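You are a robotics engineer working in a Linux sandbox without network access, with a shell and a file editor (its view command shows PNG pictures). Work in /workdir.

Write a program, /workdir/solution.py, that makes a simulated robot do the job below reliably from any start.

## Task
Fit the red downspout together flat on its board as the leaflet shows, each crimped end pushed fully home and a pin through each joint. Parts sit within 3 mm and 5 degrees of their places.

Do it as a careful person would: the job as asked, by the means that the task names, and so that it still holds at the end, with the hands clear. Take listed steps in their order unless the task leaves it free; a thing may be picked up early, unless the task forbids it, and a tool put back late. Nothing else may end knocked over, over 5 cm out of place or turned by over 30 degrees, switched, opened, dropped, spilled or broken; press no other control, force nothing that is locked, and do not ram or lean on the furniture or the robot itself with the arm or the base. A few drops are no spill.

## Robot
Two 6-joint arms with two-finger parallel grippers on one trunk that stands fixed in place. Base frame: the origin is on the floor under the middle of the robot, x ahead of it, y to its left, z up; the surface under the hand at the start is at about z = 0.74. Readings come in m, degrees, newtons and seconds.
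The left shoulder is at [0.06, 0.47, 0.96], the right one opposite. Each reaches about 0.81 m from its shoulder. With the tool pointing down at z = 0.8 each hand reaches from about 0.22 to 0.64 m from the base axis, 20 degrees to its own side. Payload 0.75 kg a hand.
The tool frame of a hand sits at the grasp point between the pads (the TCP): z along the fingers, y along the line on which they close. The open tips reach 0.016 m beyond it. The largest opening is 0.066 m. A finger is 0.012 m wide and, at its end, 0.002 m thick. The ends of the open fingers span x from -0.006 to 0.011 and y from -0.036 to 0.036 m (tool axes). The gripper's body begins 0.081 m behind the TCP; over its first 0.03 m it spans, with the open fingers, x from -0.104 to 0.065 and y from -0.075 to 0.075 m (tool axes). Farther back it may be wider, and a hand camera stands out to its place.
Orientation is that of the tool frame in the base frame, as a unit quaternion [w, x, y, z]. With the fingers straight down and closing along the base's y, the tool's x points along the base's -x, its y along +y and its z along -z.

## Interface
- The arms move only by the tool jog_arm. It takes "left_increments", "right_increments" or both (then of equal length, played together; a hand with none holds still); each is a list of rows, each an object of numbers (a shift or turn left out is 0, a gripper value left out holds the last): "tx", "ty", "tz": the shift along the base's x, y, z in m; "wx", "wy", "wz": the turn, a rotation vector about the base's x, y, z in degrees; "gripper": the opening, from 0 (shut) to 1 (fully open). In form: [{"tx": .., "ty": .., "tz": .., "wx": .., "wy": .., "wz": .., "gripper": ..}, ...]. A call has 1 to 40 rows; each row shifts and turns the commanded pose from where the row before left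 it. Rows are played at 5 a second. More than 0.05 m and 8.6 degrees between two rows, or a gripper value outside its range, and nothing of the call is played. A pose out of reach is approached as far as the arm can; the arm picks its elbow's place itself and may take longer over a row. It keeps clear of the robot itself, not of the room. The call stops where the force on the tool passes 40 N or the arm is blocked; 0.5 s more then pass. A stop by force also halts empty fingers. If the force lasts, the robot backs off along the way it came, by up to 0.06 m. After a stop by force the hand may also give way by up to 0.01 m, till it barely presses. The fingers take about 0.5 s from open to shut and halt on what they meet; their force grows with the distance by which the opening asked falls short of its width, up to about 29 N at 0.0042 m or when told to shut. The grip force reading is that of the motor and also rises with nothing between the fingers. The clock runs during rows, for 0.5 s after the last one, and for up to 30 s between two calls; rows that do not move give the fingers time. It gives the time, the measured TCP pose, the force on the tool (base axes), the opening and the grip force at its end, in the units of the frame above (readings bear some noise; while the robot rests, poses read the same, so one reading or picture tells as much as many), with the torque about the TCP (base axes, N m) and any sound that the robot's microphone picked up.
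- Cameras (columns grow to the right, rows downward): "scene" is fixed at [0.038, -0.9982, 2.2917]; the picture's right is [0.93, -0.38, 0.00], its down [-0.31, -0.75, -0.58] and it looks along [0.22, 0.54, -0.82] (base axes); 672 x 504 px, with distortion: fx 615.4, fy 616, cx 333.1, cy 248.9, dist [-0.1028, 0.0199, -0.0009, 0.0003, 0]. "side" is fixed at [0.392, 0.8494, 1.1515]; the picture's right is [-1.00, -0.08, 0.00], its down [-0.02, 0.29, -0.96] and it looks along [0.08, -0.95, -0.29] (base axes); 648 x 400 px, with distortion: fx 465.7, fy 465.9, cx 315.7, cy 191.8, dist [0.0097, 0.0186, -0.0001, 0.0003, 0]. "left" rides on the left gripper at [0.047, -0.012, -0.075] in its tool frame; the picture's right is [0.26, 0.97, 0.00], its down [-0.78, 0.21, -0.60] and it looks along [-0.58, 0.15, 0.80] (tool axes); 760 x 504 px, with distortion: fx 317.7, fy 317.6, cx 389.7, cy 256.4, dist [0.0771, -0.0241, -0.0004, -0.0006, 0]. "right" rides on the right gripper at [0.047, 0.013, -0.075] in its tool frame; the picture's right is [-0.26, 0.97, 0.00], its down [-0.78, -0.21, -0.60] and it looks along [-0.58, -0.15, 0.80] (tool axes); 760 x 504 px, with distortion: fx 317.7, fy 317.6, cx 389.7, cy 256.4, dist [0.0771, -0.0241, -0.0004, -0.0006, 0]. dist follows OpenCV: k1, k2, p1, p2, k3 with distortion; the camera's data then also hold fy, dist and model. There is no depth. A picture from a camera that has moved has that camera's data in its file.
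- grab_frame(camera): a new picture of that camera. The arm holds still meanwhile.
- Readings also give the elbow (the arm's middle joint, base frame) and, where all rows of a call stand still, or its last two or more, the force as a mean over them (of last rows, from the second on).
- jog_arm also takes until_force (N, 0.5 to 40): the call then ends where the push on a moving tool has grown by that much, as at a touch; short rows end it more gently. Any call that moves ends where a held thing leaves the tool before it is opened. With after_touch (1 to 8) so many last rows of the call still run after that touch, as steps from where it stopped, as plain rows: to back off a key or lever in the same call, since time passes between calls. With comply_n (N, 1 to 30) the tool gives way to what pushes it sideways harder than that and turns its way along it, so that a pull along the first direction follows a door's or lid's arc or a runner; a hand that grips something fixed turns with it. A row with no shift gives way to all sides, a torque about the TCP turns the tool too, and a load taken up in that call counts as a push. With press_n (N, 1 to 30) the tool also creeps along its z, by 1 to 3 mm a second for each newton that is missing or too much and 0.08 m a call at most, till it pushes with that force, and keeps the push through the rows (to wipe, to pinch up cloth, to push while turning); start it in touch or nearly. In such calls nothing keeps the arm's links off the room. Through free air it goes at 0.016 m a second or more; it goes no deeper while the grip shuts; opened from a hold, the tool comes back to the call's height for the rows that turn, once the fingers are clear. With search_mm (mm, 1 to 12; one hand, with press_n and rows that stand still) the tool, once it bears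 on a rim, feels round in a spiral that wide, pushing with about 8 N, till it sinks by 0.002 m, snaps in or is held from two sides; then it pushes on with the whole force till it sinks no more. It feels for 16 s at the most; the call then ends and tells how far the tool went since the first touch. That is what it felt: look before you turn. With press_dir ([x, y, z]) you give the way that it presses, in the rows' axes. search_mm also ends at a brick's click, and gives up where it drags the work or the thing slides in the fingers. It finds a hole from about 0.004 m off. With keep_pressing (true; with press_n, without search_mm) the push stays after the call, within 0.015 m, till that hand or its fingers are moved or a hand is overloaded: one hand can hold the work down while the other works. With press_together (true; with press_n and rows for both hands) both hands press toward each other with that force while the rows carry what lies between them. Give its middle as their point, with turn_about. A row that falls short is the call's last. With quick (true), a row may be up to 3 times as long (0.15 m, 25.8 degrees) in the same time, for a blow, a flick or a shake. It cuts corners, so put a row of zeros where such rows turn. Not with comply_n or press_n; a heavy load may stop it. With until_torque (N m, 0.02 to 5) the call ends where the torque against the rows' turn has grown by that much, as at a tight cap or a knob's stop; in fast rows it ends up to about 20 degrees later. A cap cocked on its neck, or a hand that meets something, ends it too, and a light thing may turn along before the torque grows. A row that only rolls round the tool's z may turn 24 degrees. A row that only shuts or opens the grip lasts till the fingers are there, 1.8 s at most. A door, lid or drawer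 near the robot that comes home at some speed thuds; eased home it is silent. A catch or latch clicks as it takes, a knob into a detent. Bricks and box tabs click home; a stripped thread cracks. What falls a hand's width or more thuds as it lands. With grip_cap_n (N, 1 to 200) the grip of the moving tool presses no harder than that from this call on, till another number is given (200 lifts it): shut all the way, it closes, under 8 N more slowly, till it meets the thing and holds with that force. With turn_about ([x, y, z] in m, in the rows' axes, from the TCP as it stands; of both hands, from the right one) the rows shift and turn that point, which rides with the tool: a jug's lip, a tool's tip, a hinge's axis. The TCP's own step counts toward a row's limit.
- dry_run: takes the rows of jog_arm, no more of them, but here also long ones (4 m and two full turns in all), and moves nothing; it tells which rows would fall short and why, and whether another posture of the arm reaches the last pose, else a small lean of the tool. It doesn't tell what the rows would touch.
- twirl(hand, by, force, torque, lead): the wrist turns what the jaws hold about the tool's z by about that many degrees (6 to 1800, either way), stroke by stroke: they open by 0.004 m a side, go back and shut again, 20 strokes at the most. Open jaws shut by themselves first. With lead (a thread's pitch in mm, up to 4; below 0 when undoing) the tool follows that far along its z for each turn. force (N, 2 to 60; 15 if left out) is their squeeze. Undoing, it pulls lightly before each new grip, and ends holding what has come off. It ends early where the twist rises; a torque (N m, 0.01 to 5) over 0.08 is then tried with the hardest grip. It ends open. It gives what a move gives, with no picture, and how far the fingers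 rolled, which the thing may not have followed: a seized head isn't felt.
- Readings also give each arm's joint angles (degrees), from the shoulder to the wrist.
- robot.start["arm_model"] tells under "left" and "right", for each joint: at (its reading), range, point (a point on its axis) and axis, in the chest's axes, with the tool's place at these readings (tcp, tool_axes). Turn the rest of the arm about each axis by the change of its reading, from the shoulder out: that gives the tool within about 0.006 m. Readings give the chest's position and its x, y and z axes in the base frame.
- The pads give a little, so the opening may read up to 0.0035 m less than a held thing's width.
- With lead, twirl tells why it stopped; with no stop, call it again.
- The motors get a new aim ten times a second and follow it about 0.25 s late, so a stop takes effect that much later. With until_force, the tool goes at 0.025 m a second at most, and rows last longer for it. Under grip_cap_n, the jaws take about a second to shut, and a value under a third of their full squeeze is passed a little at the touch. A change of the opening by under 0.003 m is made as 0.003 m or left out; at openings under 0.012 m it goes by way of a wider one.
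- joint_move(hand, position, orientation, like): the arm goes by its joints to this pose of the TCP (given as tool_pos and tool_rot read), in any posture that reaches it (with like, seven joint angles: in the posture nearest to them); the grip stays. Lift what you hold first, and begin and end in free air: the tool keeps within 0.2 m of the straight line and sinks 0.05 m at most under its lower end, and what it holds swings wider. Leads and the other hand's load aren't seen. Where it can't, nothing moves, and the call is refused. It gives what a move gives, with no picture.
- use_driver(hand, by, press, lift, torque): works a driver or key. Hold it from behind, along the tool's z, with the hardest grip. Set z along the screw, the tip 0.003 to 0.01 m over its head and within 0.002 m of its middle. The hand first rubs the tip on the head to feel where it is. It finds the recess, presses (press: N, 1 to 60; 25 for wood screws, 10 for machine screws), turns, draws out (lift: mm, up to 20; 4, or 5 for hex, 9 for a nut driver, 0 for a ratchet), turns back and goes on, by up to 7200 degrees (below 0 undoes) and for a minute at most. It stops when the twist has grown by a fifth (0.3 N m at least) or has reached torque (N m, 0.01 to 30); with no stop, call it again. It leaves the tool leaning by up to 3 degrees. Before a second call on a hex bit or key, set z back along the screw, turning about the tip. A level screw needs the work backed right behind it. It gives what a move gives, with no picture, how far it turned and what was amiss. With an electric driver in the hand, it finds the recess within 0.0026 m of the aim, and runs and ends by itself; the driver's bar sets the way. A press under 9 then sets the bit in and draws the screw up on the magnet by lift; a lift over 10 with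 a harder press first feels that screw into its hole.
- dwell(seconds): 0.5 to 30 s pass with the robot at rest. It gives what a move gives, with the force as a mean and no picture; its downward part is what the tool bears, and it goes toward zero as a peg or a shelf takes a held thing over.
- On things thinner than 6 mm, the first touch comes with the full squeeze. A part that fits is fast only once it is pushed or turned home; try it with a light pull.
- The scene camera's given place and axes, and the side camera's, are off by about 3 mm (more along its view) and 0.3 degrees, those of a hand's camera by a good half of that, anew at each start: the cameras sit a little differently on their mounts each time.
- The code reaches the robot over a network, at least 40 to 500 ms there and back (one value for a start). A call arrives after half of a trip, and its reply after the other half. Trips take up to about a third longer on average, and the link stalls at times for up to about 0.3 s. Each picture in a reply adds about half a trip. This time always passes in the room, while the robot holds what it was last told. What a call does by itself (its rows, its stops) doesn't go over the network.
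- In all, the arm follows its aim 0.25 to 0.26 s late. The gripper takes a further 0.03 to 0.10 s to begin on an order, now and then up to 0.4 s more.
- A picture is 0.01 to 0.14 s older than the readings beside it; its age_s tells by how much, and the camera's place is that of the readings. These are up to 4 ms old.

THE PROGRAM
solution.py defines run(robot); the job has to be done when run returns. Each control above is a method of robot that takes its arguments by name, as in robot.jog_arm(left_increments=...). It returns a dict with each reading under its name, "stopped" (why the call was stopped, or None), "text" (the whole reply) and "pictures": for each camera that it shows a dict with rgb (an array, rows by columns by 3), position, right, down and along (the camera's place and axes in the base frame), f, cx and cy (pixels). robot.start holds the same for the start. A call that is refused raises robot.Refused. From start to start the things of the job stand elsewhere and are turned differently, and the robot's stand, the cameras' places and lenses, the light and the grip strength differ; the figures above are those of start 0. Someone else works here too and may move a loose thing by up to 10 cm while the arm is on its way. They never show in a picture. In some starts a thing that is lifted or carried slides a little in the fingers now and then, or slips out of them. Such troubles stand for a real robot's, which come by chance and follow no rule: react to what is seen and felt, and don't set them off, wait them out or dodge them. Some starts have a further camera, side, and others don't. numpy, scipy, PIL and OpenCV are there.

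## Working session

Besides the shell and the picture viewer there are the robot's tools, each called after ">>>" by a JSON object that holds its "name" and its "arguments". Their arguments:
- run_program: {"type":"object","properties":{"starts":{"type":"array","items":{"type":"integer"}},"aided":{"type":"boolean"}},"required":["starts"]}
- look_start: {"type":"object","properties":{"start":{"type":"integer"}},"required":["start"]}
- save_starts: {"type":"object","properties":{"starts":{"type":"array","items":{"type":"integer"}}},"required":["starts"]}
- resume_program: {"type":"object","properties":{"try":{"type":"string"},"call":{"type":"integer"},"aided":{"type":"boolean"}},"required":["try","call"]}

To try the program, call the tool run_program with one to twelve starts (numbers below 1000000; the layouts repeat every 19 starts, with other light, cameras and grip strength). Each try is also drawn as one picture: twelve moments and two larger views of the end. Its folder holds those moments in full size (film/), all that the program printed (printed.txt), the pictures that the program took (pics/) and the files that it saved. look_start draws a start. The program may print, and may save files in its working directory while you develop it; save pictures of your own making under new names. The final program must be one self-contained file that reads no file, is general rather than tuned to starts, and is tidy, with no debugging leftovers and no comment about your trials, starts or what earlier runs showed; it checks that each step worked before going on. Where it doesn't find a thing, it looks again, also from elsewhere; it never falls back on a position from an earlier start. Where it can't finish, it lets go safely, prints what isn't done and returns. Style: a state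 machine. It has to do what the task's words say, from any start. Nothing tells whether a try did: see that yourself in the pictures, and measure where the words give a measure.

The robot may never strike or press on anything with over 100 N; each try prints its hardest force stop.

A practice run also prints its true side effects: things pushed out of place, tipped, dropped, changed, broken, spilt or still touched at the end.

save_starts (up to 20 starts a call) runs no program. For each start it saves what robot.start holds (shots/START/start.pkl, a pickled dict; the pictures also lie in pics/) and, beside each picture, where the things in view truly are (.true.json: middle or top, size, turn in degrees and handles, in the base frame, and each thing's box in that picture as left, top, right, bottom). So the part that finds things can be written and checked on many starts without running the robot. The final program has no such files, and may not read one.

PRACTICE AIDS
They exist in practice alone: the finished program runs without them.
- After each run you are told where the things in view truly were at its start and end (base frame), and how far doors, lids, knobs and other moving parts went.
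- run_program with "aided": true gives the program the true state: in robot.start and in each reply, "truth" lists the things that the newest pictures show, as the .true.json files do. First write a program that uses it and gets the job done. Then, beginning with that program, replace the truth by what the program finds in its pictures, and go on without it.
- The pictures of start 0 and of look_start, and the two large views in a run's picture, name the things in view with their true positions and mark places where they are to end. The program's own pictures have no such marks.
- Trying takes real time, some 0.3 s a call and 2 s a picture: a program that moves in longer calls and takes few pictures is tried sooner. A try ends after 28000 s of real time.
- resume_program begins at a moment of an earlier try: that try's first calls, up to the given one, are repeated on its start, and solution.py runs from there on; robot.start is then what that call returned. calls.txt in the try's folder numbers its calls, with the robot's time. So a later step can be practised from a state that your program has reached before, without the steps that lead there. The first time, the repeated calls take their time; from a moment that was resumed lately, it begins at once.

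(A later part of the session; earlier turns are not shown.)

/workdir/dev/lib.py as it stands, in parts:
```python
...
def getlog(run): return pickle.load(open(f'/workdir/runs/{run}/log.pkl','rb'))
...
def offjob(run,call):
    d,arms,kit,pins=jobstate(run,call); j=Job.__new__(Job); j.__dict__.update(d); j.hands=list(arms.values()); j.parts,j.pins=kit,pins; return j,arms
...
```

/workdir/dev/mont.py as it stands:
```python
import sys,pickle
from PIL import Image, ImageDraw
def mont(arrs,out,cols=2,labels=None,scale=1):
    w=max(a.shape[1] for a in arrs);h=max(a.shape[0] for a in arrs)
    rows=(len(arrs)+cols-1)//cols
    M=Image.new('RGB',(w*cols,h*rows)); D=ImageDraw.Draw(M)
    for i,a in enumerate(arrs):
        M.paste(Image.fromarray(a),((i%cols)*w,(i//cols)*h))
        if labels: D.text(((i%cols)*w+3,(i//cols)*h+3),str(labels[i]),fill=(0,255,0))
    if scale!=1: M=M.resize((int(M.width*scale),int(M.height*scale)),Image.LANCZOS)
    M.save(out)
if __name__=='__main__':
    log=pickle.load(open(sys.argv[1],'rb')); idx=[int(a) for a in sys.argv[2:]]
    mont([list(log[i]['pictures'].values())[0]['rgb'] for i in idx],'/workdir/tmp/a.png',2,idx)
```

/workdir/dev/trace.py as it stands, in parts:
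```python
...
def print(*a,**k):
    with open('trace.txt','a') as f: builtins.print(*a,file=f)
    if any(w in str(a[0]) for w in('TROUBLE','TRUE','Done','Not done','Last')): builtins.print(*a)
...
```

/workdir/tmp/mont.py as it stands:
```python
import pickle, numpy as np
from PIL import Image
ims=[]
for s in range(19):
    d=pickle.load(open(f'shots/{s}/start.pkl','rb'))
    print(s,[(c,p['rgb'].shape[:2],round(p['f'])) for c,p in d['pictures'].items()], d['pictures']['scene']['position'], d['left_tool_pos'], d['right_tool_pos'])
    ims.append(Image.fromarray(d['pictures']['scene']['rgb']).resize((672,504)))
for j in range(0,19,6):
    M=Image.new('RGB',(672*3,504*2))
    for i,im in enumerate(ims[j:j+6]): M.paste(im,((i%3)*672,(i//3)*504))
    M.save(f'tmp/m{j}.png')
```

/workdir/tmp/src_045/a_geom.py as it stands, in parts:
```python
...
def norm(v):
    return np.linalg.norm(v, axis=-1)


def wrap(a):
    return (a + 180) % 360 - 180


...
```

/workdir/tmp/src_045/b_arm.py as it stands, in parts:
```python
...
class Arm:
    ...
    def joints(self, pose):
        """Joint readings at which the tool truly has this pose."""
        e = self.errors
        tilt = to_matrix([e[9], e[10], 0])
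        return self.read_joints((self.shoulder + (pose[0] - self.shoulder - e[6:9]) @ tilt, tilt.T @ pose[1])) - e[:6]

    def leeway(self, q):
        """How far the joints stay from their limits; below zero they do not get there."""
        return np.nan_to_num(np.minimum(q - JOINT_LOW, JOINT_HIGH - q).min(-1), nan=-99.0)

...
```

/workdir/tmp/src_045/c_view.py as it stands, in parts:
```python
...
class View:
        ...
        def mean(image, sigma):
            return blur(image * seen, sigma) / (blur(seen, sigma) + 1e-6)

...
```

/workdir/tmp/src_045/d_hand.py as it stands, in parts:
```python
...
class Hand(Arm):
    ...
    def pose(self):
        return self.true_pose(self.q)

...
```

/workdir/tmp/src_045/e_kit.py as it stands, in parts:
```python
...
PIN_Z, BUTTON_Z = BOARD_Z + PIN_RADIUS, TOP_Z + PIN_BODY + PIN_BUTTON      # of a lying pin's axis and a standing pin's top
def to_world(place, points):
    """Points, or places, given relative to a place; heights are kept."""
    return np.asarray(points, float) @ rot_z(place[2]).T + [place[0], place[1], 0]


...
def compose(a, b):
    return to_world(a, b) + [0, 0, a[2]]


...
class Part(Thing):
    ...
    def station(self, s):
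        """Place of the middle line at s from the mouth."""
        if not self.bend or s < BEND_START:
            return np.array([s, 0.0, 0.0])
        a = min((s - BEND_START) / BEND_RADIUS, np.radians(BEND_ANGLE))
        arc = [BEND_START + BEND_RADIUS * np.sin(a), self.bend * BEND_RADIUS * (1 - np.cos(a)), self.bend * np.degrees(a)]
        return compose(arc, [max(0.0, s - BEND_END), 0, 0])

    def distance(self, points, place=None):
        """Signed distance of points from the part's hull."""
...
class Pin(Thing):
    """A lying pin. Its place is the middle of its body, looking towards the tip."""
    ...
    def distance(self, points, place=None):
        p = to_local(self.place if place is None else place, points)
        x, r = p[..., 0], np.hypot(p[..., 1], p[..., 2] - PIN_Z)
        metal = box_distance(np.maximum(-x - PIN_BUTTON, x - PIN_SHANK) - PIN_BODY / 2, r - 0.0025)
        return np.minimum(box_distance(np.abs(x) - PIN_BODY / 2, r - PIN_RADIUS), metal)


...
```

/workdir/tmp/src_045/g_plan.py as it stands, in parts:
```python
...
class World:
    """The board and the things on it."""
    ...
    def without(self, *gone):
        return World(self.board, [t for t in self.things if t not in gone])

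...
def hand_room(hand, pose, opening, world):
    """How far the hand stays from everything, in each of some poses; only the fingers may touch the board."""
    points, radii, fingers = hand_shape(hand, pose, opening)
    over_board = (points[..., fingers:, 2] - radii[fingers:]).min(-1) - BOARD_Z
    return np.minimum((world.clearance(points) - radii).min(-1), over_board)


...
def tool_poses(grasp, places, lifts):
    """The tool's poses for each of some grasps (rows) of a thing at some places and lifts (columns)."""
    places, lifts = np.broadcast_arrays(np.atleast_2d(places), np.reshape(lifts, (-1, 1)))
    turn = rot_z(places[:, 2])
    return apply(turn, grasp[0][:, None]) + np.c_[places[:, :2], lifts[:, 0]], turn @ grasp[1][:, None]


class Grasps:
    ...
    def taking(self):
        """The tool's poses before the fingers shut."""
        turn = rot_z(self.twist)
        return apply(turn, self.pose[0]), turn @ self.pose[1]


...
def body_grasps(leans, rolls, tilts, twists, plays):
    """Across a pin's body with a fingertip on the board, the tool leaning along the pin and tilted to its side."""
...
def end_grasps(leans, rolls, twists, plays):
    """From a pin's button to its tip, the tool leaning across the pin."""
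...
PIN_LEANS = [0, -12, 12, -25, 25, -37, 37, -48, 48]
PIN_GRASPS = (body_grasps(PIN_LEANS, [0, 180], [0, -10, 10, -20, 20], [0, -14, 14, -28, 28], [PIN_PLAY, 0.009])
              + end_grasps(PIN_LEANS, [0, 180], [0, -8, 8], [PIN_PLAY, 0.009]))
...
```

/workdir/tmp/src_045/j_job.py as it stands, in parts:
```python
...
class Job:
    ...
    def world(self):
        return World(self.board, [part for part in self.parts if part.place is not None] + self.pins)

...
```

View /workdir/runs/045_start167/film.png

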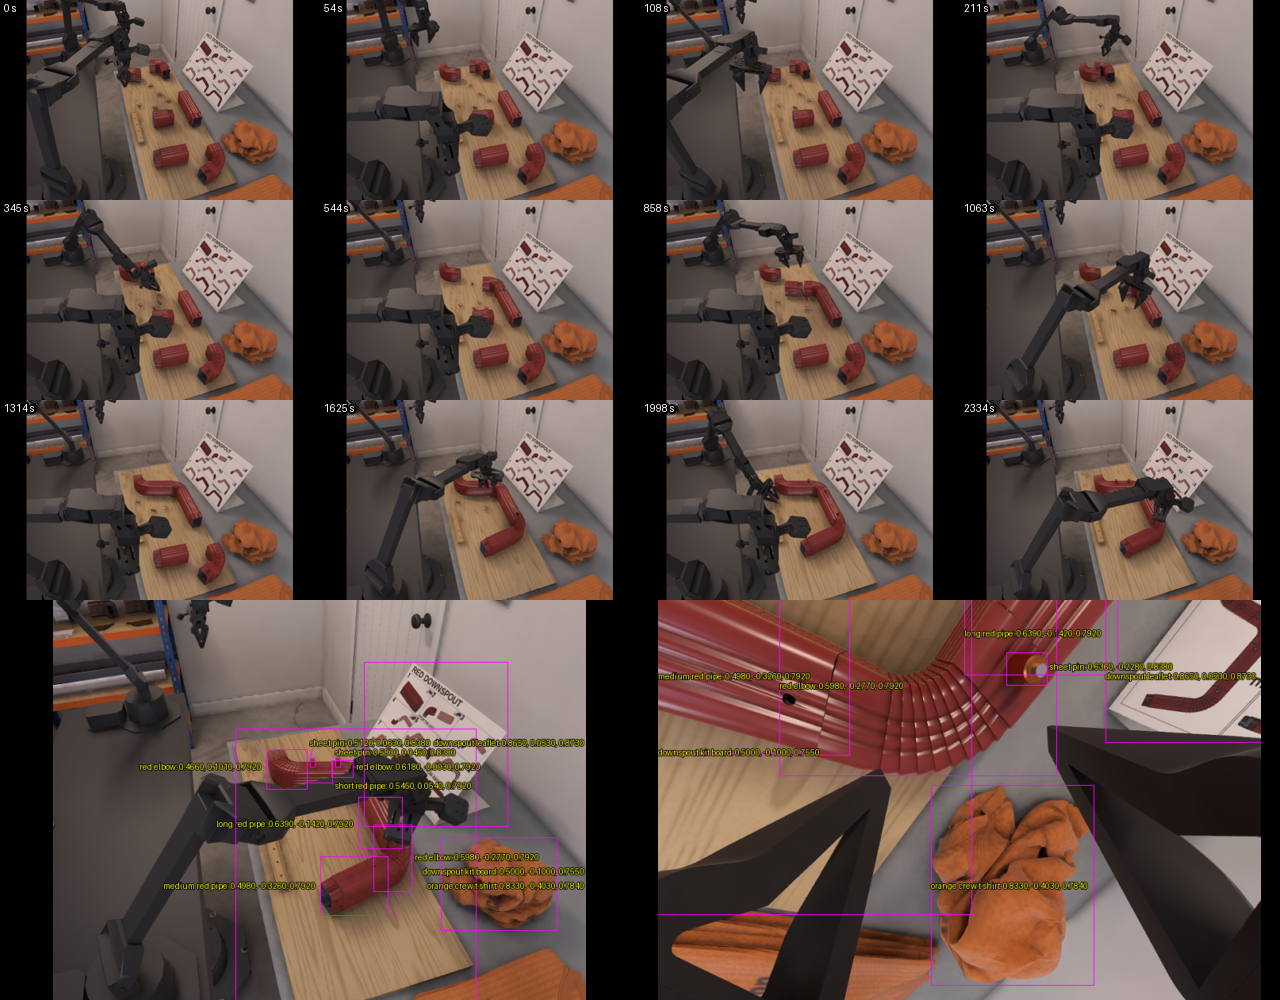

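```bash
cd /workdir; cat > tmp/q10.py <<'E'
exec(open('/workdir/dev/lib.py').read())
run='045_start167'
for n,k,kw,r in getlog(run):
    if (n<60 or 110<n<350) and r.get('truth') and k=='grab_frame' and (n in(2,48,52,54) or 110<n<262 or 320<n<345):
        T=r['truth']; print(n,kw['camera'][0],'t%.0f'%r.get('time_s',0),*['(%.0f,%.0f,%.0f)'%(t['centre'][0]*1e3,t['centre'][1]*1e3,t['yaw']) for t in T if 'sheet pin' in t['name']],*['%s(%.0f,%.0f,%.0f,t%d)'%(t['name'][:5],t['centre'][0]*1e3,t['centre'][1]*1e3,t['centre'][2]*1e3,t['tilt']) for t in T if 'short red' in t['name']])
for n,k,kw,r in getlog(run):
    if 239<n<250 and k=='jog_arm':
        print(n,len(list(kw.values())[0]),r['left_tool_pos'],r['left_force'],r['left_width'],r['time_s'],[l for l in r['text'].split('\n') if not l.startswith(('time_s','left','right','chest'))],*['(%.0f,%.0f,%.0f)'%(t['centre'][0]*1e3,t['centre'][1]*1e3,t['yaw']) for t in r.get('truth',[]) if 'sheet pin' in t['name']])
E
python tmp/q10.py
```

```text
52 l t0 (491,146,86) (403,-18,-163) (473,-61,-135) (531,38,-115) (562,-8,75) short(485,-169,792,t0)
116 l t0 (491,146,86) (403,-18,-163) (473,-61,-135) (531,38,-115) (507,-18,11) short(485,-169,792,t0)
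119 l t0 (491,146,86) (403,-18,-163) (473,-61,-135) (531,38,-115) (507,-18,11) short(485,-169,792,t0)
132 l t0 (491,146,86) (403,-18,-163) (473,-61,-135) (538,-75,-112) (507,-18,11) short(485,-169,792,t0)
136 l t0 (491,146,86) (403,-18,-163) (473,-61,-135) (538,-75,-112) (507,-18,11) short(485,-169,792,t0)
148 l t0 (491,146,86) (403,-18,-163) (473,-61,-135) (538,-75,-112) (507,-18,11) short(485,-169,792,t0)
150 l t0 (491,146,86) (403,-18,-163) (473,-61,-135) (538,-75,-112) (507,-18,11) short(485,-169,792,t0)
153 l t0 (491,146,86) (403,-18,-163) (473,-61,-135) (538,-75,-112) (507,-18,11) short(485,-169,792,t0)
165 l t0 (511,145,170) (403,-18,-163) (473,-61,-135) (538,-75,-112) (507,-18,11) short(485,-169,792,t0)
169 l t0 (511,145,170) (403,-18,-163) (473,-61,-135) (538,-75,-112) (507,-18,11) short(485,-169,792,t0)
185 r t0 (511,145,170) (403,-18,-163) (473,-61,-135) (538,-75,-112) (507,-18,11) short(485,-169,792,t0)
187 r t0 (511,145,170) (403,-18,-163) (473,-61,-135) (538,-75,-112) (507,-18,11) short(485,-169,792,t0)
189 r t0 (511,145,170) (403,-18,-163) (473,-61,-135) (538,-75,-112) (507,-18,11) short(485,-169,792,t0)
192 l t0 (511,145,170) (403,-18,-163) (473,-61,-135) (538,-75,-112) (507,-18,11) short(485,-169,792,t0)
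215 r t0 (511,145,170) (403,-18,-163) (473,-61,-135) (538,-75,-112) (507,-18,11) short(485,-169,792,t0)
217 r t0 (511,145,170) (403,-18,-163) (473,-61,-135) (538,-75,-112) (507,-18,11) short(485,-169,792,t0)
219 r t0 (511,145,170) (403,-18,-163) (473,-61,-135) (538,-75,-112) (507,-18,11) short(485,-169,792,t0)
221 r t0 (511,145,170) (403,-18,-163) (473,-61,-135) (538,-75,-112) (507,-18,11) short(485,-169,792,t0)
234 r t0 (511,145,170) (403,-18,-163) (473,-61,-135) (538,-75,-112) (507,-18,11) short(458,-147,792,t0)
236 r t0 (511,145,170) (403,-18,-163) (473,-61,-135) (538,-75,-112) (507,-18,11) short(458,-147,792,t0)
239 l t0 (511,145,170) (403,-18,-163) (473,-61,-135) (538,-75,-112) (507,-18,11) short(458,-147,792,t0)
251 l t0 (511,145,170) (397,15,60) (548,1,-144) (538,-75,-112) (567,-6,-168) short(499,63,792,t0)
253 l t0 (511,145,170) (397,15,60) (548,1,-144) (538,-75,-112) (567,-6,-168) short(499,63,792,t0)
255 l t0 (511,145,170) (397,15,60) (548,1,-144) (538,-75,-112) (567,-6,-168) short(499,63,792,t0)
257 l t0 (511,145,170) (397,15,60) (548,1,-144) (538,-75,-112) (567,-6,-168) short(499,63,792,t0)
260 l t0 (511,145,170) (397,15,60) (548,1,-144) (538,-75,-112) (567,-6,-168) short(499,63,792,t0)
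324 l t0 (511,145,170) (397,15,60) (548,1,-144) (538,-75,-112) (567,-6,-168) short(411,100,792,t0)
326 l t0 (511,145,170) (397,15,60) (548,1,-144) (538,-75,-112) (567,-6,-168) short(411,100,792,t0)
329 l t0 (511,145,170) (397,15,60) (548,1,-144) (538,-75,-112) (567,-6,-168) short(411,100,792,t0)
339 l t0 (511,145,170) (397,15,60) (464,-74,-130) (538,-75,-112) (585,3,52) short(411,100,792,t0)
343 r t0 (511,145,170) (397,15,60) (464,-74,-130) (538,-75,-112) (585,3,52) short(411,100,792,t0)
240 12 [0.4381, -0.118, 0.8468] [-4.0, 6.6, 0.2] 0.066 683.2 [] (511,145,170) (403,-18,-163) (473,-61,-135) (538,-75,-112) (507,-18,11)
241 9 [0.4388, -0.117, 0.8012] [-3.1, 7.5, 0.6] 0.066 685.8 [] (511,145,170) (403,-18,-163) (473,-61,-135) (538,-75,-112) (507,-18,11)
242 2 [0.4394, -0.1183, 0.802] [4.3, -8.5, -0.8] 0.0563 687.3 [] (511,145,170) (403,-18,-163) (473,-61,-135) (538,-75,-112) (507,-18,11)
243 23 [0.4734, 0.0822, 0.8318] [-0.2, -1.0, -3.0] 0.0568 692.8 [] (511,145,170) (397,15,60) (548,1,-144) (538,-75,-112) (567,-6,-168)
244 12 [0.4765, 0.0763, 0.8286] [-2.3, 1.3, 5.0] 0.0563 696.0 [] (511,145,170) (397,15,60) (548,1,-144) (538,-75,-112) (567,-6,-168)
245 12 [0.4742, 0.0775, 0.8232] [-4.2, 1.8, 9.1] 0.0563 699.3 [] (511,145,170) (397,15,60) (548,1,-144) (538,-75,-112) (567,-6,-168)
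246 5 [0.4782, 0.077, 0.8161] [-2.5, 0.3, 12.4] 0.0563 701.2 [] (511,145,170) (397,15,60) (548,1,-144) (538,-75,-112) (567,-6,-168)
247 4 [0.4784, 0.0769, 0.8161] [-3.8, 1.0, 9.7] 0.0563 702.8 [] (511,145,170) (397,15,60) (548,1,-144) (538,-75,-112) (567,-6,-168)
248 2 [0.4803, 0.0822, 0.81] [-0.3, -0.7, 2.7] 0.066 704.3 [] (511,145,170) (397,15,60) (548,1,-144) (538,-75,-112) (567,-6,-168)
249 10 [0.4781, 0.0869, 0.8582] [2.4, -2.4, -2.0] 0.066 707.3 [] (511,145,170) (397,15,60) (548,1,-144) (538,-75,-112) (567,-6,-168)
```

```bash
cd /workdir; cat > tmp/q11.py <<'E'
exec(open('/workdir/dev/lib.py').read())
import re,os
for run in sorted(glob.glob('runs/039_*')+glob.glob('runs/045_*')):
    log={n:(k,kw,r) for n,k,kw,r in getlog(os.path.basename(run))}
    L=[l for l in open(run+'/trace.txt') if re.match(r'\d+ \[',l)]
    for l,nx in zip(L,L[1:]):
        m=re.match(r'(\d+) \[\S+ CARRY ([BSALCM]) (\w+) (lean\S+) .* (lift\S+) (cost\S+)',l)
        if not m: continue
        a,b=int(m[1]),int(nx.split()[0]); out=[]; side=m[3]; off=None
        for n in range(a+1,b+1):
            k,kw,r=log[n]
            if k=='jog_arm' and side+'_increments' in kw and .05<r[side+'_width']<.06:
                P=[t for t in r.get('truth',[]) if 'red' in t['name'] and 'centre' in t and 'tilt' in t]
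                if not P: continue
                t=min(P,key=lambda t:norm(np.array(t['centre'])-r[side+'_tool_pos']))
                out.append('%d/%d'%(min(t['tilt'],180-t['tilt']),t['centre'][2]*1e3-792))
                if off is None: off=norm((np.array(t['centre'])-r[side+'_tool_pos'])[:2])
        if any(int(o.split('/')[0])>1 for o in out): print(run[5:],a,m[2],side,m[4],m[5],m[6],'off%.0f'%(off*1e3),*out)
    pickle.load; getlog.cache_clear()
E
python tmp/q11.py; grep -c "CARRY [BSALCM]" runs/039_*/trace.txt runs/045_*/trace.txt | awk -F: '{s+=$2} END {print s}'
```

```text
039_start130 205 B left lean0 lift0.028 cost0.5 off34 0/0 11/11 0/0 0/0 2/1 2/1
039_start130 249 C right lean0 lift0.028 cost0.5 off39 0/1 7/9 1/0 0/0 0/0 0/0
039_start130 425 M right lean0 lift0.028 cost0.1 off8 1/0 2/28 2/4 2/5 0/0 0/0
039_start131 180 B left lean0 lift0.028 cost0.5 off37 0/0 4/27 4/5 0/0 0/0
039_start145 135 S left lean-25 lift0.028 cost1.5 off9 0/0 3/24 3/2 3/2 1/1 1/1
045_start157 190 S right lean0 lift0.028 cost0.1 off3 0/1 9/18 5/4 2/2 0/0 0/0
045_start167 236 S left lean45 lift0.028 cost1.5 off35 0/0 8/4 6/2 0/0 0/0 0/0
045_start167 525 M right lean0 lift0.028 cost0.1 off6 0/0 1/27 2/3 1/6 0/0 0/0
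116
```

```bash
cd /workdir; ls runs/045_start167/*.pkl | tr '\n' ' ' | sed 's/runs.045_start167.//g'; cat > tmp/q12.py <<'E'
exec(open('/workdir/dev/lib.py').read())
for call in (392,779):
    j,arms=offjob('045_start167',call)
    pin=min(j.pins,key=lambda p:norm(p.place[:2]-[.585,0.003])); W=j.world.without(pin)
    print(call,pin.place,'room',W.room(pin,pin.place),[ (p.distance(to_world(pin.place,[[x,0,PIN_Z] for x in(-.016,-.011,0,.011,.026)]))*1e3).round(1) for p in j.parts[2:3]])
    G=body_grasps([0,-12,12,-25,25,-37,37,-48,48],[0,180],[0,-10,10,-20,20,-30,30,-40,40],[0,-14,14,-28,28,-45,45],[.022,.015,.009])+end_grasps(PIN_LEANS,[0,180],[0,-8,8,-20,20],[.015,.009,.005])
    for h in j.hands:
        poses=tool_poses(G.taking(),pin.place,np.array([0,.5,1])*pin.hover); q=h.joints(poses); lee=h.leeway(q).min(1)
        room=hand_room(h,poses,G.opening[:,None],W).min(1); room[lee<0]=-1
        for k in np.argsort(-room)[:4]: print('  ',h.side,'room %.1f'%(room[k]*1e3),'lean',G.lean[k],'tilt %.0f'%np.degrees(np.arcsin(G.pose[1][k,2,1])),'tw',G.twist[k],'open',G.opening[k],'lee %.0f'%lee[k])
E
python tmp/q12.py; grep -B6 -A6 "TROUBLE" runs/045_start163/trace.txt runs/045_start170/trace.txt runs/045_start160/trace.txt | cut -c1-230 | sed 's/runs.045_start//; s/.trace.txt//'
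```

```text
job101.pkl job116.pkl job132.pkl job150.pkl job165.pkl job189.pkl job219.pkl job236.pkl job255.pkl job304.pkl job310.pkl job326.pkl job339.pkl job392.pkl job410.pkl job437.pkl job455.pkl job479.pkl job48.pkl job500.pkl job525.pkl job544.pkl job570.pkl job576.pkl job600.pkl job607.pkl job631.pkl job638.pkl job661.pkl job668.pkl job684.pkl job746.pkl job752.pkl job779.pkl job786.pkl job834.pkl job840.pkl job887.pkl job893.pkl log.pkl 392 [  0.5955  -0.0012 141.    ] room [0.0014] [array([4.5, 6.8, 9.2, 7.1, 1.4])]
   left room -17.5 lean -48.0 tilt 30 tw 0.0 open 0.022 lee 1
   left room -18.0 lean -48.0 tilt 10 tw 14.0 open 0.022 lee 1
   left room -18.5 lean -48.0 tilt 30 tw 0.0 open 0.027999999999999997 lee 1
   left room -19.6 lean -48.0 tilt 20 tw 0.0 open 0.022 lee 3
   right room -5.0 lean -25.0 tilt 40 tw 14.0 open 0.022 lee 6
   right room -5.0 lean -37.0 tilt 40 tw 14.0 open 0.022 lee 4
   right room -5.0 lean -37.0 tilt -40 tw 14.0 open 0.022 lee 3
   right room -5.0 lean -25.0 tilt -40 tw 14.0 open 0.022 lee 6
779 [  0.5956  -0.0019 141.    ] room [0.0027] [array([10.3, 12.3, 12.8,  8.8,  2.7])]
   left room -26.7 lean -25.0 tilt 30 tw -45.0 open 0.034999999999999996 lee 1
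   left room -28.1 lean -37.0 tilt -10 tw 14.0 open 0.022 lee 0
   left room -28.2 lean -48.0 tilt 30 tw 0.0 open 0.022 lee 1
   left room -28.5 lean -48.0 tilt 30 tw 0.0 open 0.027999999999999997 lee 1
   right room -0.5 lean 48.0 tilt -40 tw -45.0 open 0.034999999999999996 lee 5
   right room -1.9 lean -25.0 tilt 40 tw 14.0 open 0.022 lee 6
   right room -1.9 lean -25.0 tilt -40 tw 14.0 open 0.022 lee 6
   right room -1.9 lean -37.0 tilt 40 tw 14.0 open 0.022 lee 4
163-     standing [[1]]
163-374 [1773s] MEASURE 
163-     seen 382 S[ 1.1 -0.3 -0.8] moved[-0.  0. -0.] A[ 1.3  0.8 -0.7] moved[ 0. -0.  0.]
163-     seam S A [0.3 1.  0.1] gap 0.0
163-382 [1797s] PIN A left lean35 tw0 [  0.497  -0.014 306.   ]
163-     seen 385 p[ 0.7  0.1 -0.8] moved[-0.   0.3  3. ]
163:  !! TROUBLE 385 the left hand does not reach there
163-385 [1809s] RECOVER 
163-388 [1816s] SURVEY 
163-     standing [[1, 1, 1, 1, 1], [1, 1, 1, 1, 1, 1]]
163-  located True B[-0.1 -0.2  0.4] S[ 0.8 -0.  -0.5] A[ 1.1  1.1 -0.4] L[-0.4  0.   0.4] C[ 0.8  1.2 -0.5] M[-0.5  0.3  0. ] p[-0.3 -1.   0.2] p[-0.6 -0.9  0.2] p[ 1.1 -0.6 -0.8]
163-437 [1991s] MEASURE 
163-     seen 443 S[ 1.1 -0.2 -0.8] moved[ 0.   0.  -0.1] A[ 1.4  0.7 -0.4] moved[-0. -0. -0.]
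--
170-     held 54 [-2.4  0.   0.1] [-0.1  0.7 -0. ] 0.0118
170-     seen 62 p[-0.7  0.  -1.5] moved[-1.1  0.7 -1. ]
170-62 [397s] CARRY p left lean37 tw0 tilt0 w13/28 lift0.028 cost2.0 [  0.528  -0.024 303.   ]->[  0.387  -0.099 300.   ]
170-     seen 64 p[2.2 0.1 1.5] moved[0.9 7.5 0. ]
170-64 [408s] CARRY p left lean37 tw0 tilt0 w13/28 lift0.028 cost1.2 [  0.534  -0.02  303.   ]->[  0.387  -0.099 300.   ]
170-     seen 66 p[2.1 0.4 1.5] moved[-0.1  0.3  0. ]
170:  !! TROUBLE 70 the pin is not properly between the fingers
170-70 [432s] RECOVER 
170-73 [444s] SURVEY 
170-  located False B[-0.3 -0.9  0.7] S[-0.7 -0.7  0.2] A[ 0.4 -0.   0.1] L[ 0.2  0.6 -0.1] C[0.5 1.4 0.5] M[-0.9 -0.1 -0.2] p[0.  0.4 1.5] p[-1.3  1.1  0.5] p[ 0.8 -0.1 -0.5] p[   7.5    0.7 -178.5]
170-  located True B[-0.3 -0.8  0.6] S[-0.6 -0.7  0.2] A[0.4 0.1 0.1] L[ 0.2  0.7 -0.1] C[0.5 1.5 0.5] M[-0.8 -0.1 -0.2] p[-1.3  1.1  0.5] p[0.  0.4 1.5] p[ 0.7 -0.  -0.5] p[   7.5    0.7 -178.5] p[-0.6 -0.
170-167 [802s] CARRY p left lean37 tw0 tilt0 w13/28 lift0.028 cost1.7 [  0.57    0.024 354.   ]->[  0.387  -0.099 300.   ]
170-     seen 170 p[  8.    0.6 178.5] moved[-0.5  0.1 -3. ]
--
160-     held 71 [ 1.7 -0.   0.6] [-0.1 -0.3  0. ] 0.0564
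160-78 [461s] MEASURE 
160-     seen 84 A[0.5 0.7 0. ] moved[ 0.  0. -0.] L[-0.1  0.3  0.3] moved[-0. -0.  0.]
160-     seam A L [36.2 -5.3  1.3] gap 36.2
160-84 [477s] PUSH A left lean25 tw0 tilt0 w57/66 lift0.0 cost5.0 [  0.569   0.146 -15.075]->[  0.561   0.108 346.18 ]
160-     seen 86 A[ 28.3 -13.2   2. ] moved[0. 0. 0.]
160:  !! TROUBLE 86 the second elbow is not where it was
160-86 [484s] RECOVER 
160-86 [484s] SURVEY 
160-  located True B[ 1.1 -0.5  0.4] S[-0.9 -1.5 -0. ] A[1.  0.1 0.2] L[ 0.1  1.  -0.1] C[0.6 2.7 0.6] M[-1.4 -1.   0.5] p[-1.   0.1  0.1] p[ 0.7 -0.9 -0.9] p[0.7 0.9 1.1] p[0.8 0.1 1.1] p[-1.7  0.7  0.1]
160-133 [657s] CARRY A left lean12 tw0 tilt0 w57/66 lift0.028 cost0.9 [  0.546   0.167 343.071]->[  0.562   0.148 345.822]
160-     seen 135 A[ 0.8  0.2 -0.6] moved[-0.1  0.1 -0.8]
160-     held 140 [ 1.9 -0.  -0.8] [-0.3 -0.5  0. ] 0.0564
--
160-580 [2479s] MEASURE 
160-     seen 588 B[ 0.8  0.9 -0.2] moved[-0. -0.  0.] S[ 0.7 -0.2 -0.1] moved[-0.  0. -0.]
160-     seam B S [ 0.8  0.6 -0.9] gap 0.2
160-588 [2504s] CARRY p right lean48 tw8 tilt0 w42/57 lift0.105 cost6.2 [  0.582   0.004 279.   ]->[  0.518  -0.019 340.   ]
160-     seen 592 p[0.1 1.8 1.1] moved[-0.6  1.7  0. ]
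160-     held 596 [ 0.   2.4 -0. ] [ 0.4  0.  -0. ] 0.0405
160:  !! TROUBLE 597 the right hand was stopped: stopped in row 26 (right hand): the held thing left the tool; the commanded pose is now the measured one
160-597 [2549s] RECOVER 
160-600 [2556s] SURVEY 
160-     standing [[1, 1, 1, 1, 1], [], [1, 1, 1, 1, 1, 1]]
160-  located True B[0.6 1.  0.4] S[ 0.5 -0.1 -0.9] A[-1.2 -0.9  2.3] L[-2.3  0.3  0.3] C[ 5.4  2.7 -4. ] M[-0.6 -0.2  0.1] p[   9.     0.2 -178.9] p[-1.7  0.7  0.1]
160-648 [2719s] MEASURE 
160-     seen 654 B[0.8 1.3 0.1] moved[-0. -0. -0.] S[ 0.9 -0.3 -0.2] moved[ 0. -0.  0.]
```

```bash
cd /workdir; grep -A4 "w42" runs/03[5-9]_*/trace.txt runs/045*/trace.txt | cut -c1-200 | sed 's/runs.//; s/.trace.txt//' | grep -v "MEASURE\|seam"; cat runs/039_*/trace.txt runs/045*/trace.txt | grep "CARRY p" | sed 's/.*lift/lift/' | awk '{print $1, $2}' | sed 's/cost//' | awk '{b=int($2); h[$1" "b]++} END {for(k in h) print k,h[k]}' | sort -k1,1 -k2,2n; cut -c1-200 runs/045_start160/trace.txt | grep "CARRY p\|PIN"
```

```text
039_start136:356 [1464s] CARRY p right lean37 tw0 tilt0 w42/57 lift0.028 cost1.5 [  0.48    0.054 321.   ]->[  0.443   0.039 360.   ]
039_start136-     seen 359 p[0.9 0.9 1. ] moved[-1.1 -0.6  3. ]
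039_start136-     held 364 [ 0.   2.2 -0. ] [ 0.8 -0.2  0. ] 0.0408
039_start136-     seen 372 p[1.5 0.8 1. ] moved[ 1.6 -1.2  0.4]
039_start136-372 [1522s] PIN L left lean35 tw0 [0.446 0.037 0.   ]
--
039_start136:473 [1919s] CARRY p right lean37 tw0 tilt0 w42/57 lift0.028 cost2.6 [  0.58   -0.105 321.   ]->[  0.518  -0.036 320.   ]
039_start136-     seen 477 p[-0.2 -0.8 -0. ] moved[-1.5 -0.1  3. ]
039_start136-     held 480 [ 0.   0.9 -0. ] [ 0.3 -0.1  0. ] 0.0408
039_start136-     seen 488 p[ 0.6  0.3 -1. ] moved[ 1.1  1.2 -2. ]
039_start136-488 [1981s] PIN S left lean35 tw0 [  0.52   -0.034 318.   ]
--
039_start136:630 [2484s] CARRY p right lean12 tw0 tilt0 w42/57 lift0.028 cost1.5 [  0.552  -0.13  231.   ]->[  0.543  -0.136 340.   ]
039_start136-     seen 633 p[-0.4  0.1  1. ] moved[ 0.7 -0.1  0. ]
039_start136-     held 638 [ 0. -0. -0.] [-0.   0.4  0. ] 0.0408
039_start136-     seen 646 p[-0.1  0.2 -0. ] moved[ 1.3 -0.8 -1.1]
039_start136-646 [2537s] PIN M right lean35 tw0 [  0.545  -0.137 339.   ]
--
039_start139:538 [2295s] CARRY p left lean37 tw0 tilt0 w42/57 lift0.028 cost2.4 [  0.564   0.014 228.   ]->[  0.5    0.02 260.  ]
039_start139-     seen 541 p[-0.   0.5  1.3] moved[ 0.2 -0.5  0. ]
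039_start139-     held 545 [ 0.   2.9 -0. ] [ 0.8  0.1 -0. ] 0.0408
039_start139-     seen 553 p[-0.2  1.3  2.3] moved[0.1 2.4 1. ]
039_start139-553 [2356s] PIN S left lean35 tw0 [  0.502   0.018 261.   ]
--
039_start146:48 [302s] CARRY p left lean12 tw0 tilt0 w42/57 lift0.028 cost1.2 [  0.544   0.246 312.   ]->[  0.49    0.284 280.   ]
039_start146-     seen 51 p[-0.2 -0.6  0.1] moved[-0.5 -0.2  0. ]
039_start146-  !! TROUBLE 54 the pin is not properly between the fingers
039_start146-54 [344s] RECOVER 
039_start146-57 [350s] SURVEY 
--
045_start159:48 [341s] CARRY p right lean0 tw0 tilt0 w42/57 lift0.028 cost4.5 [  0.575  -0.168 171.   ]->[  0.486  -0.129 320.   ]
045_start159-     seen 51 p[-0.8 -0.2  0.7] moved[0. 0. 0.]
045_start159-  !! TROUBLE 51 a pin is not where it was
045_start159-51 [376s] RECOVER 
045_start159-51 [376s] SURVEY 
--
045_start159:99 [554s] CARRY p right lean-12 tw0 tilt-0 w42/51 lift0.028 cost4.2 [  0.576  -0.168 171.   ]->[  0.486  -0.129 -20.   ]
045_start159-     seen 102 p[-1.   0.3  0.7] moved[0.4 0.6 0. ]
045_start159-     held 107 [-0.  -1.3  0. ] [-0.3  0.3  0. ] 0.0407
045_start159-     seen 114 p[ 1.4 -0.  -3.3] moved[ 0.5  1.2 -3.8]
045_start159-114 [631s] CARRY p left lean-37 tw0 tilt20 w13/28 lift0.028 cost3.5 [ 0.534  0.115 42.   ]->[ 0.512  0.045 60.   ]
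--
045_start160:404 [1802s] CARRY p right lean0 tw0 tilt0 w42/57 lift0.028 cost1.8 [ 0.4   -0.055 84.   ]->[ 0.444 -0.12  60.   ]
045_start160-     seen 407 p[-0.6  0.2 -0.9] moved[-1.3  1.1  0. ]
045_start160-     held 412 [ 0.  -0.8  0. ] [-0.3 -0.5 -0. ] 0.0408
045_start160-     seen 420 p[-1.3 -0.4 -1.9] moved[0.5 7.  0.3]
045_start160-420 [1863s] PIN C right lean35 tw0 [ 0.438 -0.117 60.   ]
--
045_start160:588 [2504s] CARRY p right lean48 tw8 tilt0 w42/57 lift0.105 cost6.2 [  0.582   0.004 279.   ]->[  0.518  -0.019 340.   ]
045_start160-     seen 592 p[0.1 1.8 1.1] moved[-0.6  1.7  0. ]
045_start160-     held 596 [ 0.   2.4 -0. ] [ 0.4  0.  -0. ] 0.0405
045_start160-  !! TROUBLE 597 the right hand was stopped: stopped in row 26 (right hand): the held thing left the tool; the commanded pose is now the measured one
045_start160-597 [2549s] RECOVER 
--
045_start160:654 [2752s] CARRY p right lean37 tw0 tilt0 w42/57 lift0.028 cost1.7 [  0.532  -0.048 258.   ]->[  0.518  -0.044 320.   ]
045_start160-     seen 658 p[   9.4   -0.7 -178.9] moved[-0.4  0.8  0. ]
045_start160-     held 663 [ 0.   0.9 -0. ] [ 0.4  0.2 -0. ] 0.0408
045_start160-     seen 670 p[  10.9    1.3 -179.9] moved[-1.5 -0.1 -2.2]
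045_start160-670 [2829s] PIN S left lean35 tw0 [  0.518  -0.043 318.   ]
--
045_start162:392 [1807s] CARRY p left lean0 tw0 tilt0 w42/57 lift0.028 cost1.2 [  0.389   0.017 159.   ]->[ 0.385  0.052 20.   ]
045_start162-     seen 395 p[ 0.1  0.4 -1. ] moved[-1.9  0.5  0. ]
045_start162-     held 398 [0.  1.2 0. ] [ 0.1  0.5 -0. ] 0.0408
045_start162-     seen 406 p[ 0.4 -0.6 -0. ] moved[0.2 7.2 1. ]
045_start162-406 [1867s] PIN A left lean35 tw0 [ 0.383  0.059 21.   ]
--
045_start162:508 [2253s] CARRY p right lean25 tw0 tilt0 w42/57 lift0.028 cost1.7 [  0.587  -0.126 264.   ]->[  0.535  -0.123 320.   ]
045_start162-     seen 511 p[-0.1  1.1 -1. ] moved[ 0.5 -0.4  0. ]
045_start162-     held 516 [0.  2.2 0. ] [ 0.5  0.4 -0. ] 0.0408
045_start162-     seen 524 p[ 1.2  0.5 -0. ] moved[-1.5 -6.1  1. ]
045_start162-524 [2312s] PIN M right lean35 tw0 [  0.531  -0.126 321.   ]
lift0.028 0 67
lift0.028 1 19
lift0.028 2 9
lift0.028 3 9
lift0.028 4 5
lift0.028 6 1
lift0.105 6 1
lift0.105 9 1
48 [321s] CARRY p left lean12 tw0 tilt0 w13/28 lift0.028 cost0.3 [  0.538   0.132 285.   ]->[  0.514   0.206 260.   ]
404 [1802s] CARRY p right lean0 tw0 tilt0 w42/57 lift0.028 cost1.8 [ 0.4   -0.055 84.   ]->[ 0.444 -0.12  60.   ]
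420 [1863s] PIN C right lean35 tw0 [ 0.438 -0.117 60.   ]
485 [2142s] PIN L left lean35 tw0 [  0.518   0.206 261.   ]
538 [2326s] CARRY p right lean-12 tw0 tilt-0 w13/28 lift0.028 cost0.4 [  0.431  -0.029 204.   ]->[  0.443  -0.02  300.   ]
554 [2379s] PIN A left lean35 tw0 [  0.444  -0.019 300.   ]
588 [2504s] CARRY p right lean48 tw8 tilt0 w42/57 lift0.105 cost6.2 [  0.582   0.004 279.   ]->[  0.518  -0.019 340.   ]
654 [2752s] CARRY p right lean37 tw0 tilt0 w42/57 lift0.028 cost1.7 [  0.532  -0.048 258.   ]->[  0.518  -0.044 320.   ]
670 [2829s] PIN S left lean35 tw0 [  0.518  -0.043 318.   ]
740 [3151s] CARRY p right lean-25 tw0 tilt-10 w13/28 lift0.028 cost2.0 [  0.576  -0.098 192.   ]->[  0.519  -0.119 320.   ]
756 [3230s] PIN M right lean35 tw0 [  0.523  -0.116 321.   ]
```

```bash
cd /workdir; cat > tmp/q13.py <<'E'
exec(open('/workdir/dev/lib.py').read())
import re,os
rng=np.random.default_rng(0)
G0=PIN_GRASPS
G1=body_grasps(PIN_LEANS,[0,180],[-30,30,-40,40],[0,-14,14,-28,28],[.015,.009])
res=[]
for run in ['045_start167','045_start159','045_start154','045_start170']:
    call=max(int(re.findall(r'job(\d+)',f)[0]) for f in glob.glob(f'runs/{run}/job*.pkl'))
    j,arms=offjob(run,call); W=World(j.board,j.parts)
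    for t in range(30):
        i=rng.integers(1,6); p=j.parts[i]; s=rng.uniform(0,p.length); yaw=rng.choice([0,180])+rng.normal()*12 if t%3 else rng.uniform(0,360)
        for off in np.arange(.07,.02,-.0005):
            pin=Pin(compose(compose(p.place,p.station(s)),[0,-off,yaw]))
            if W.room(pin,pin.place)[0]<.001: break
        out=[]
        for G in (G0,G1):
            best=-1
            for h in j.hands:
                poses=tool_poses(G.taking(),pin.place,np.array([0,.5,1])*pin.hover); q=h.joints(poses); ok=h.leeway(q).min(1)>0
                if ok.any(): best=max(best,hand_room(h,(poses[0][ok],poses[1][ok]),G.opening[ok,None],W).min(1).max())
            out.append(best*1e3)
        res.append(out); print(run[-3:],'BSALCM'[i],'s%.0f yaw%.0f'%(s*1e3,wrap(yaw)),'%.1f %.1f'%tuple(out),end=' | ')
    print()
res=np.array(res)
for sl in (0,3,6,9): print(sl,(res[:,0]>-sl).mean(),(res.max(1)>-sl).mean())
E
python tmp/q13.py
```

```text
167 M s30 yaw15 -7.2 -7.7 | 167 C s2 yaw4 -10.6 -12.0 | 167 M s67 yaw172 -6.0 -8.0 | 167 C s128 yaw-66 3.9 4.1 | 167 C s118 yaw-3 -13.5 -10.0 | 167 C s24 yaw173 -10.9 -9.7 | 167 S s21 yaw152 -4.3 0.2 | 167 L s5 yaw-8 -12.5 -9.7 | 167 S s45 yaw1 -9.0 -12.6 | 167 C s137 yaw-7 -8.9 -9.5 | 167 A s89 yaw168 -1.3 3.8 | 167 C s19 yaw6 -11.8 -8.0 | 167 M s34 yaw175 -8.5 -10.0 | 167 L s151 yaw18 -7.6 -4.3 | 167 M s63 yaw16 -7.0 -5.5 | 167 A s46 yaw141 0.9 7.6 | 167 A s31 yaw-156 -7.8 -2.9 | 167 S s58 yaw4 -9.8 -11.2 | 167 A s120 yaw21 -8.0 -5.2 | 167 A s46 yaw-175 -13.2 -8.2 | 167 S s56 yaw172 -6.2 -10.8 | 167 A s55 yaw71 12.3 11.5 | 167 M s64 yaw4 -9.4 -11.0 | 167 M s22 yaw-164 -8.4 -10.0 | 167 S s7 yaw-134 -0.1 0.2 | 167 A s127 yaw-7 -13.7 -10.6 | 167 L s85 yaw22 -6.2 -2.0 | 167 L s169 yaw-18 -8.9 -7.8 | 167 S s53 yaw24 -5.9 -1.9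 | 167 L s134 yaw175 -9.2 -11.1 | 
159 A s98 yaw-24 -9.1 -3.0 | 159 C s16 yaw-9 -10.9 -11.6 | 159 C s133 yaw-161 -9.4 -9.4 | 159 S s69 yaw-15 -12.6 -10.1 | 159 A s133 yaw2 -10.7 -13.1 | 159 A s66 yaw163 -4.7 1.8 | 159 M s102 yaw96 17.1 15.6 | 159 M s59 yaw165 -7.0 -4.2 | 159 L s7 yaw153 -3.2 0.2 | 159 C s4 yaw-101 5.4 5.5 | 159 A s104 yaw2 -13.4 -9.5 | 159 M s7 yaw-163 -9.6 -9.5 | 159 C s47 yaw155 -3.9 1.6 | 159 S s68 yaw1 -15.0 -12.2 | 159 L s41 yaw-9 -7.8 -10.4 | 159 M s14 yaw104 17.9 16.4 | 159 M s61 yaw168 -6.8 -6.1 | 159 S s20 yaw-176 -10.5 -12.4 | 159 L s107 yaw-15 -8.5 -8.8 | 159 M s41 yaw-28 -8.4 -4.0 | 159 L s144 yaw-175 -10.0 -12.3 | 159 S s64 yaw16 -7.8 -5.5 | 159 L s71 yaw157 -5.5 -0.2 | 159 S s26 yaw13 -7.7 -5.5 | 159 A s38 yaw-107 3.9 3.0 | 159 C s129 yaw162 -5.7 -1.3 | 159 S s4 yaw-14 -8.4 -9.5 | 159 A s67 yaw-8 -13.5 -6.5 | 159 C s42 yaw177 -13.5 -9.7 | 159 L s150 yaw-179 -8.9 -12.9 | 
154 C s136 yaw114 12.3 14.0 | 154 A s25 yaw11 -6.4 -2.8 | 154 M s73 yaw178 -11.3 -12.0 | 154 M s82 yaw-50 0.2 0.2 | 154 M s16 yaw-2 -16.2 -14.0 | 154 S s12 yaw178 -10.2 -11.1 | 154 M s62 yaw-152 -10.0 -5.2 | 154 M s21 yaw174 -13.2 -10.1 | 154 L s15 yaw-167 -8.3 -11.0 | 154 M s1 yaw-82 -5.1 5.5 | 154 C s81 yaw173 -15.6 -4.8 | 154 C s92 yaw-8 -14.9 -11.1 | 154 C s83 yaw-14 -15.6 -7.1 | 154 L s12 yaw-146 -5.8 -2.5 | 154 L s30 yaw164 -7.1 -4.8 | 154 A s100 yaw32 -0.4 6.5 | 154 A s120 yaw-9 -13.5 -8.3 | 154 L s130 yaw-173 -14.2 -11.1 | 154 A s10 yaw25 -3.8 -0.8 | 154 S s61 yaw156 -7.9 -2.9 | 154 C s22 yaw-6 -23.9 -16.5 | 154 C s97 yaw166 -7.3 0.4 | 154 C s108 yaw168 -12.0 -2.8 | 154 S s14 yaw-166 -8.4 -8.3 | 154 M s109 yaw66 14.0 10.9 | 154 L s164 yaw-37 -7.5 -1.9 | 154 M s89 yaw-4 -8.8 -12.4 | 154 C s125 yaw23 -10.4 -3.9 | 154 L s65 yaw175 -9.2 -12.1 | 154 C s107 yaw165 -12.0 -1.1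 | 
170 S s61 yaw31 -0.7 1.5 | 170 L s120 yaw10 -6.6 -7.4 | 170 C s44 yaw170 -11.0 -6.5 | 170 C s50 yaw150 -1.3 5.5 | 170 L s19 yaw176 -9.3 -10.7 | 170 S s52 yaw-7 -8.2 -11.1 | 170 S s49 yaw-64 4.3 2.7 | 170 S s69 yaw-9 -7.8 -10.7 | 170 M s108 yaw180 -9.9 -12.1 | 170 M s83 yaw-31 -7.2 -3.0 | 170 S s60 yaw5 -8.3 -10.1 | 170 M s84 yaw-6 -7.1 -11.2 | 170 M s43 yaw27 -4.6 -0.2 | 170 S s33 yaw9 -6.2 -8.1 | 170 L s100 yaw-172 -8.0 -11.0 | 170 S s48 yaw-63 4.6 3.0 | 170 L s99 yaw-176 -10.3 -12.4 | 170 S s40 yaw-166 -8.4 -9.7 | 170 C s111 yaw-1 -12.6 -9.4 | 170 L s60 yaw-177 -10.1 -12.6 | 170 S s53 yaw172 -6.5 -8.5 | 170 L s22 yaw-99 5.2 5.2 | 170 A s26 yaw15 -4.3 -0.8 | 170 S s34 yaw-178 -10.1 -13.0 | 170 M s77 yaw118 15.4 13.9 | 170 S s12 yaw173 -7.3 -9.2 | 170 C s45 yaw-169 -10.5 -6.2 | 170 M s56 yaw9 -6.2 -8.0 | 170 C s121 yaw-3 -11.4 -10.9 | 170 S s16 yaw-172 -7.9 -11.0 | 
0 0.11666666666666667 0.20833333333333334
3 0.15833333333333333 0.325
6 0.25833333333333336 0.43333333333333335
9 0.6083333333333333 0.7166666666666667
```

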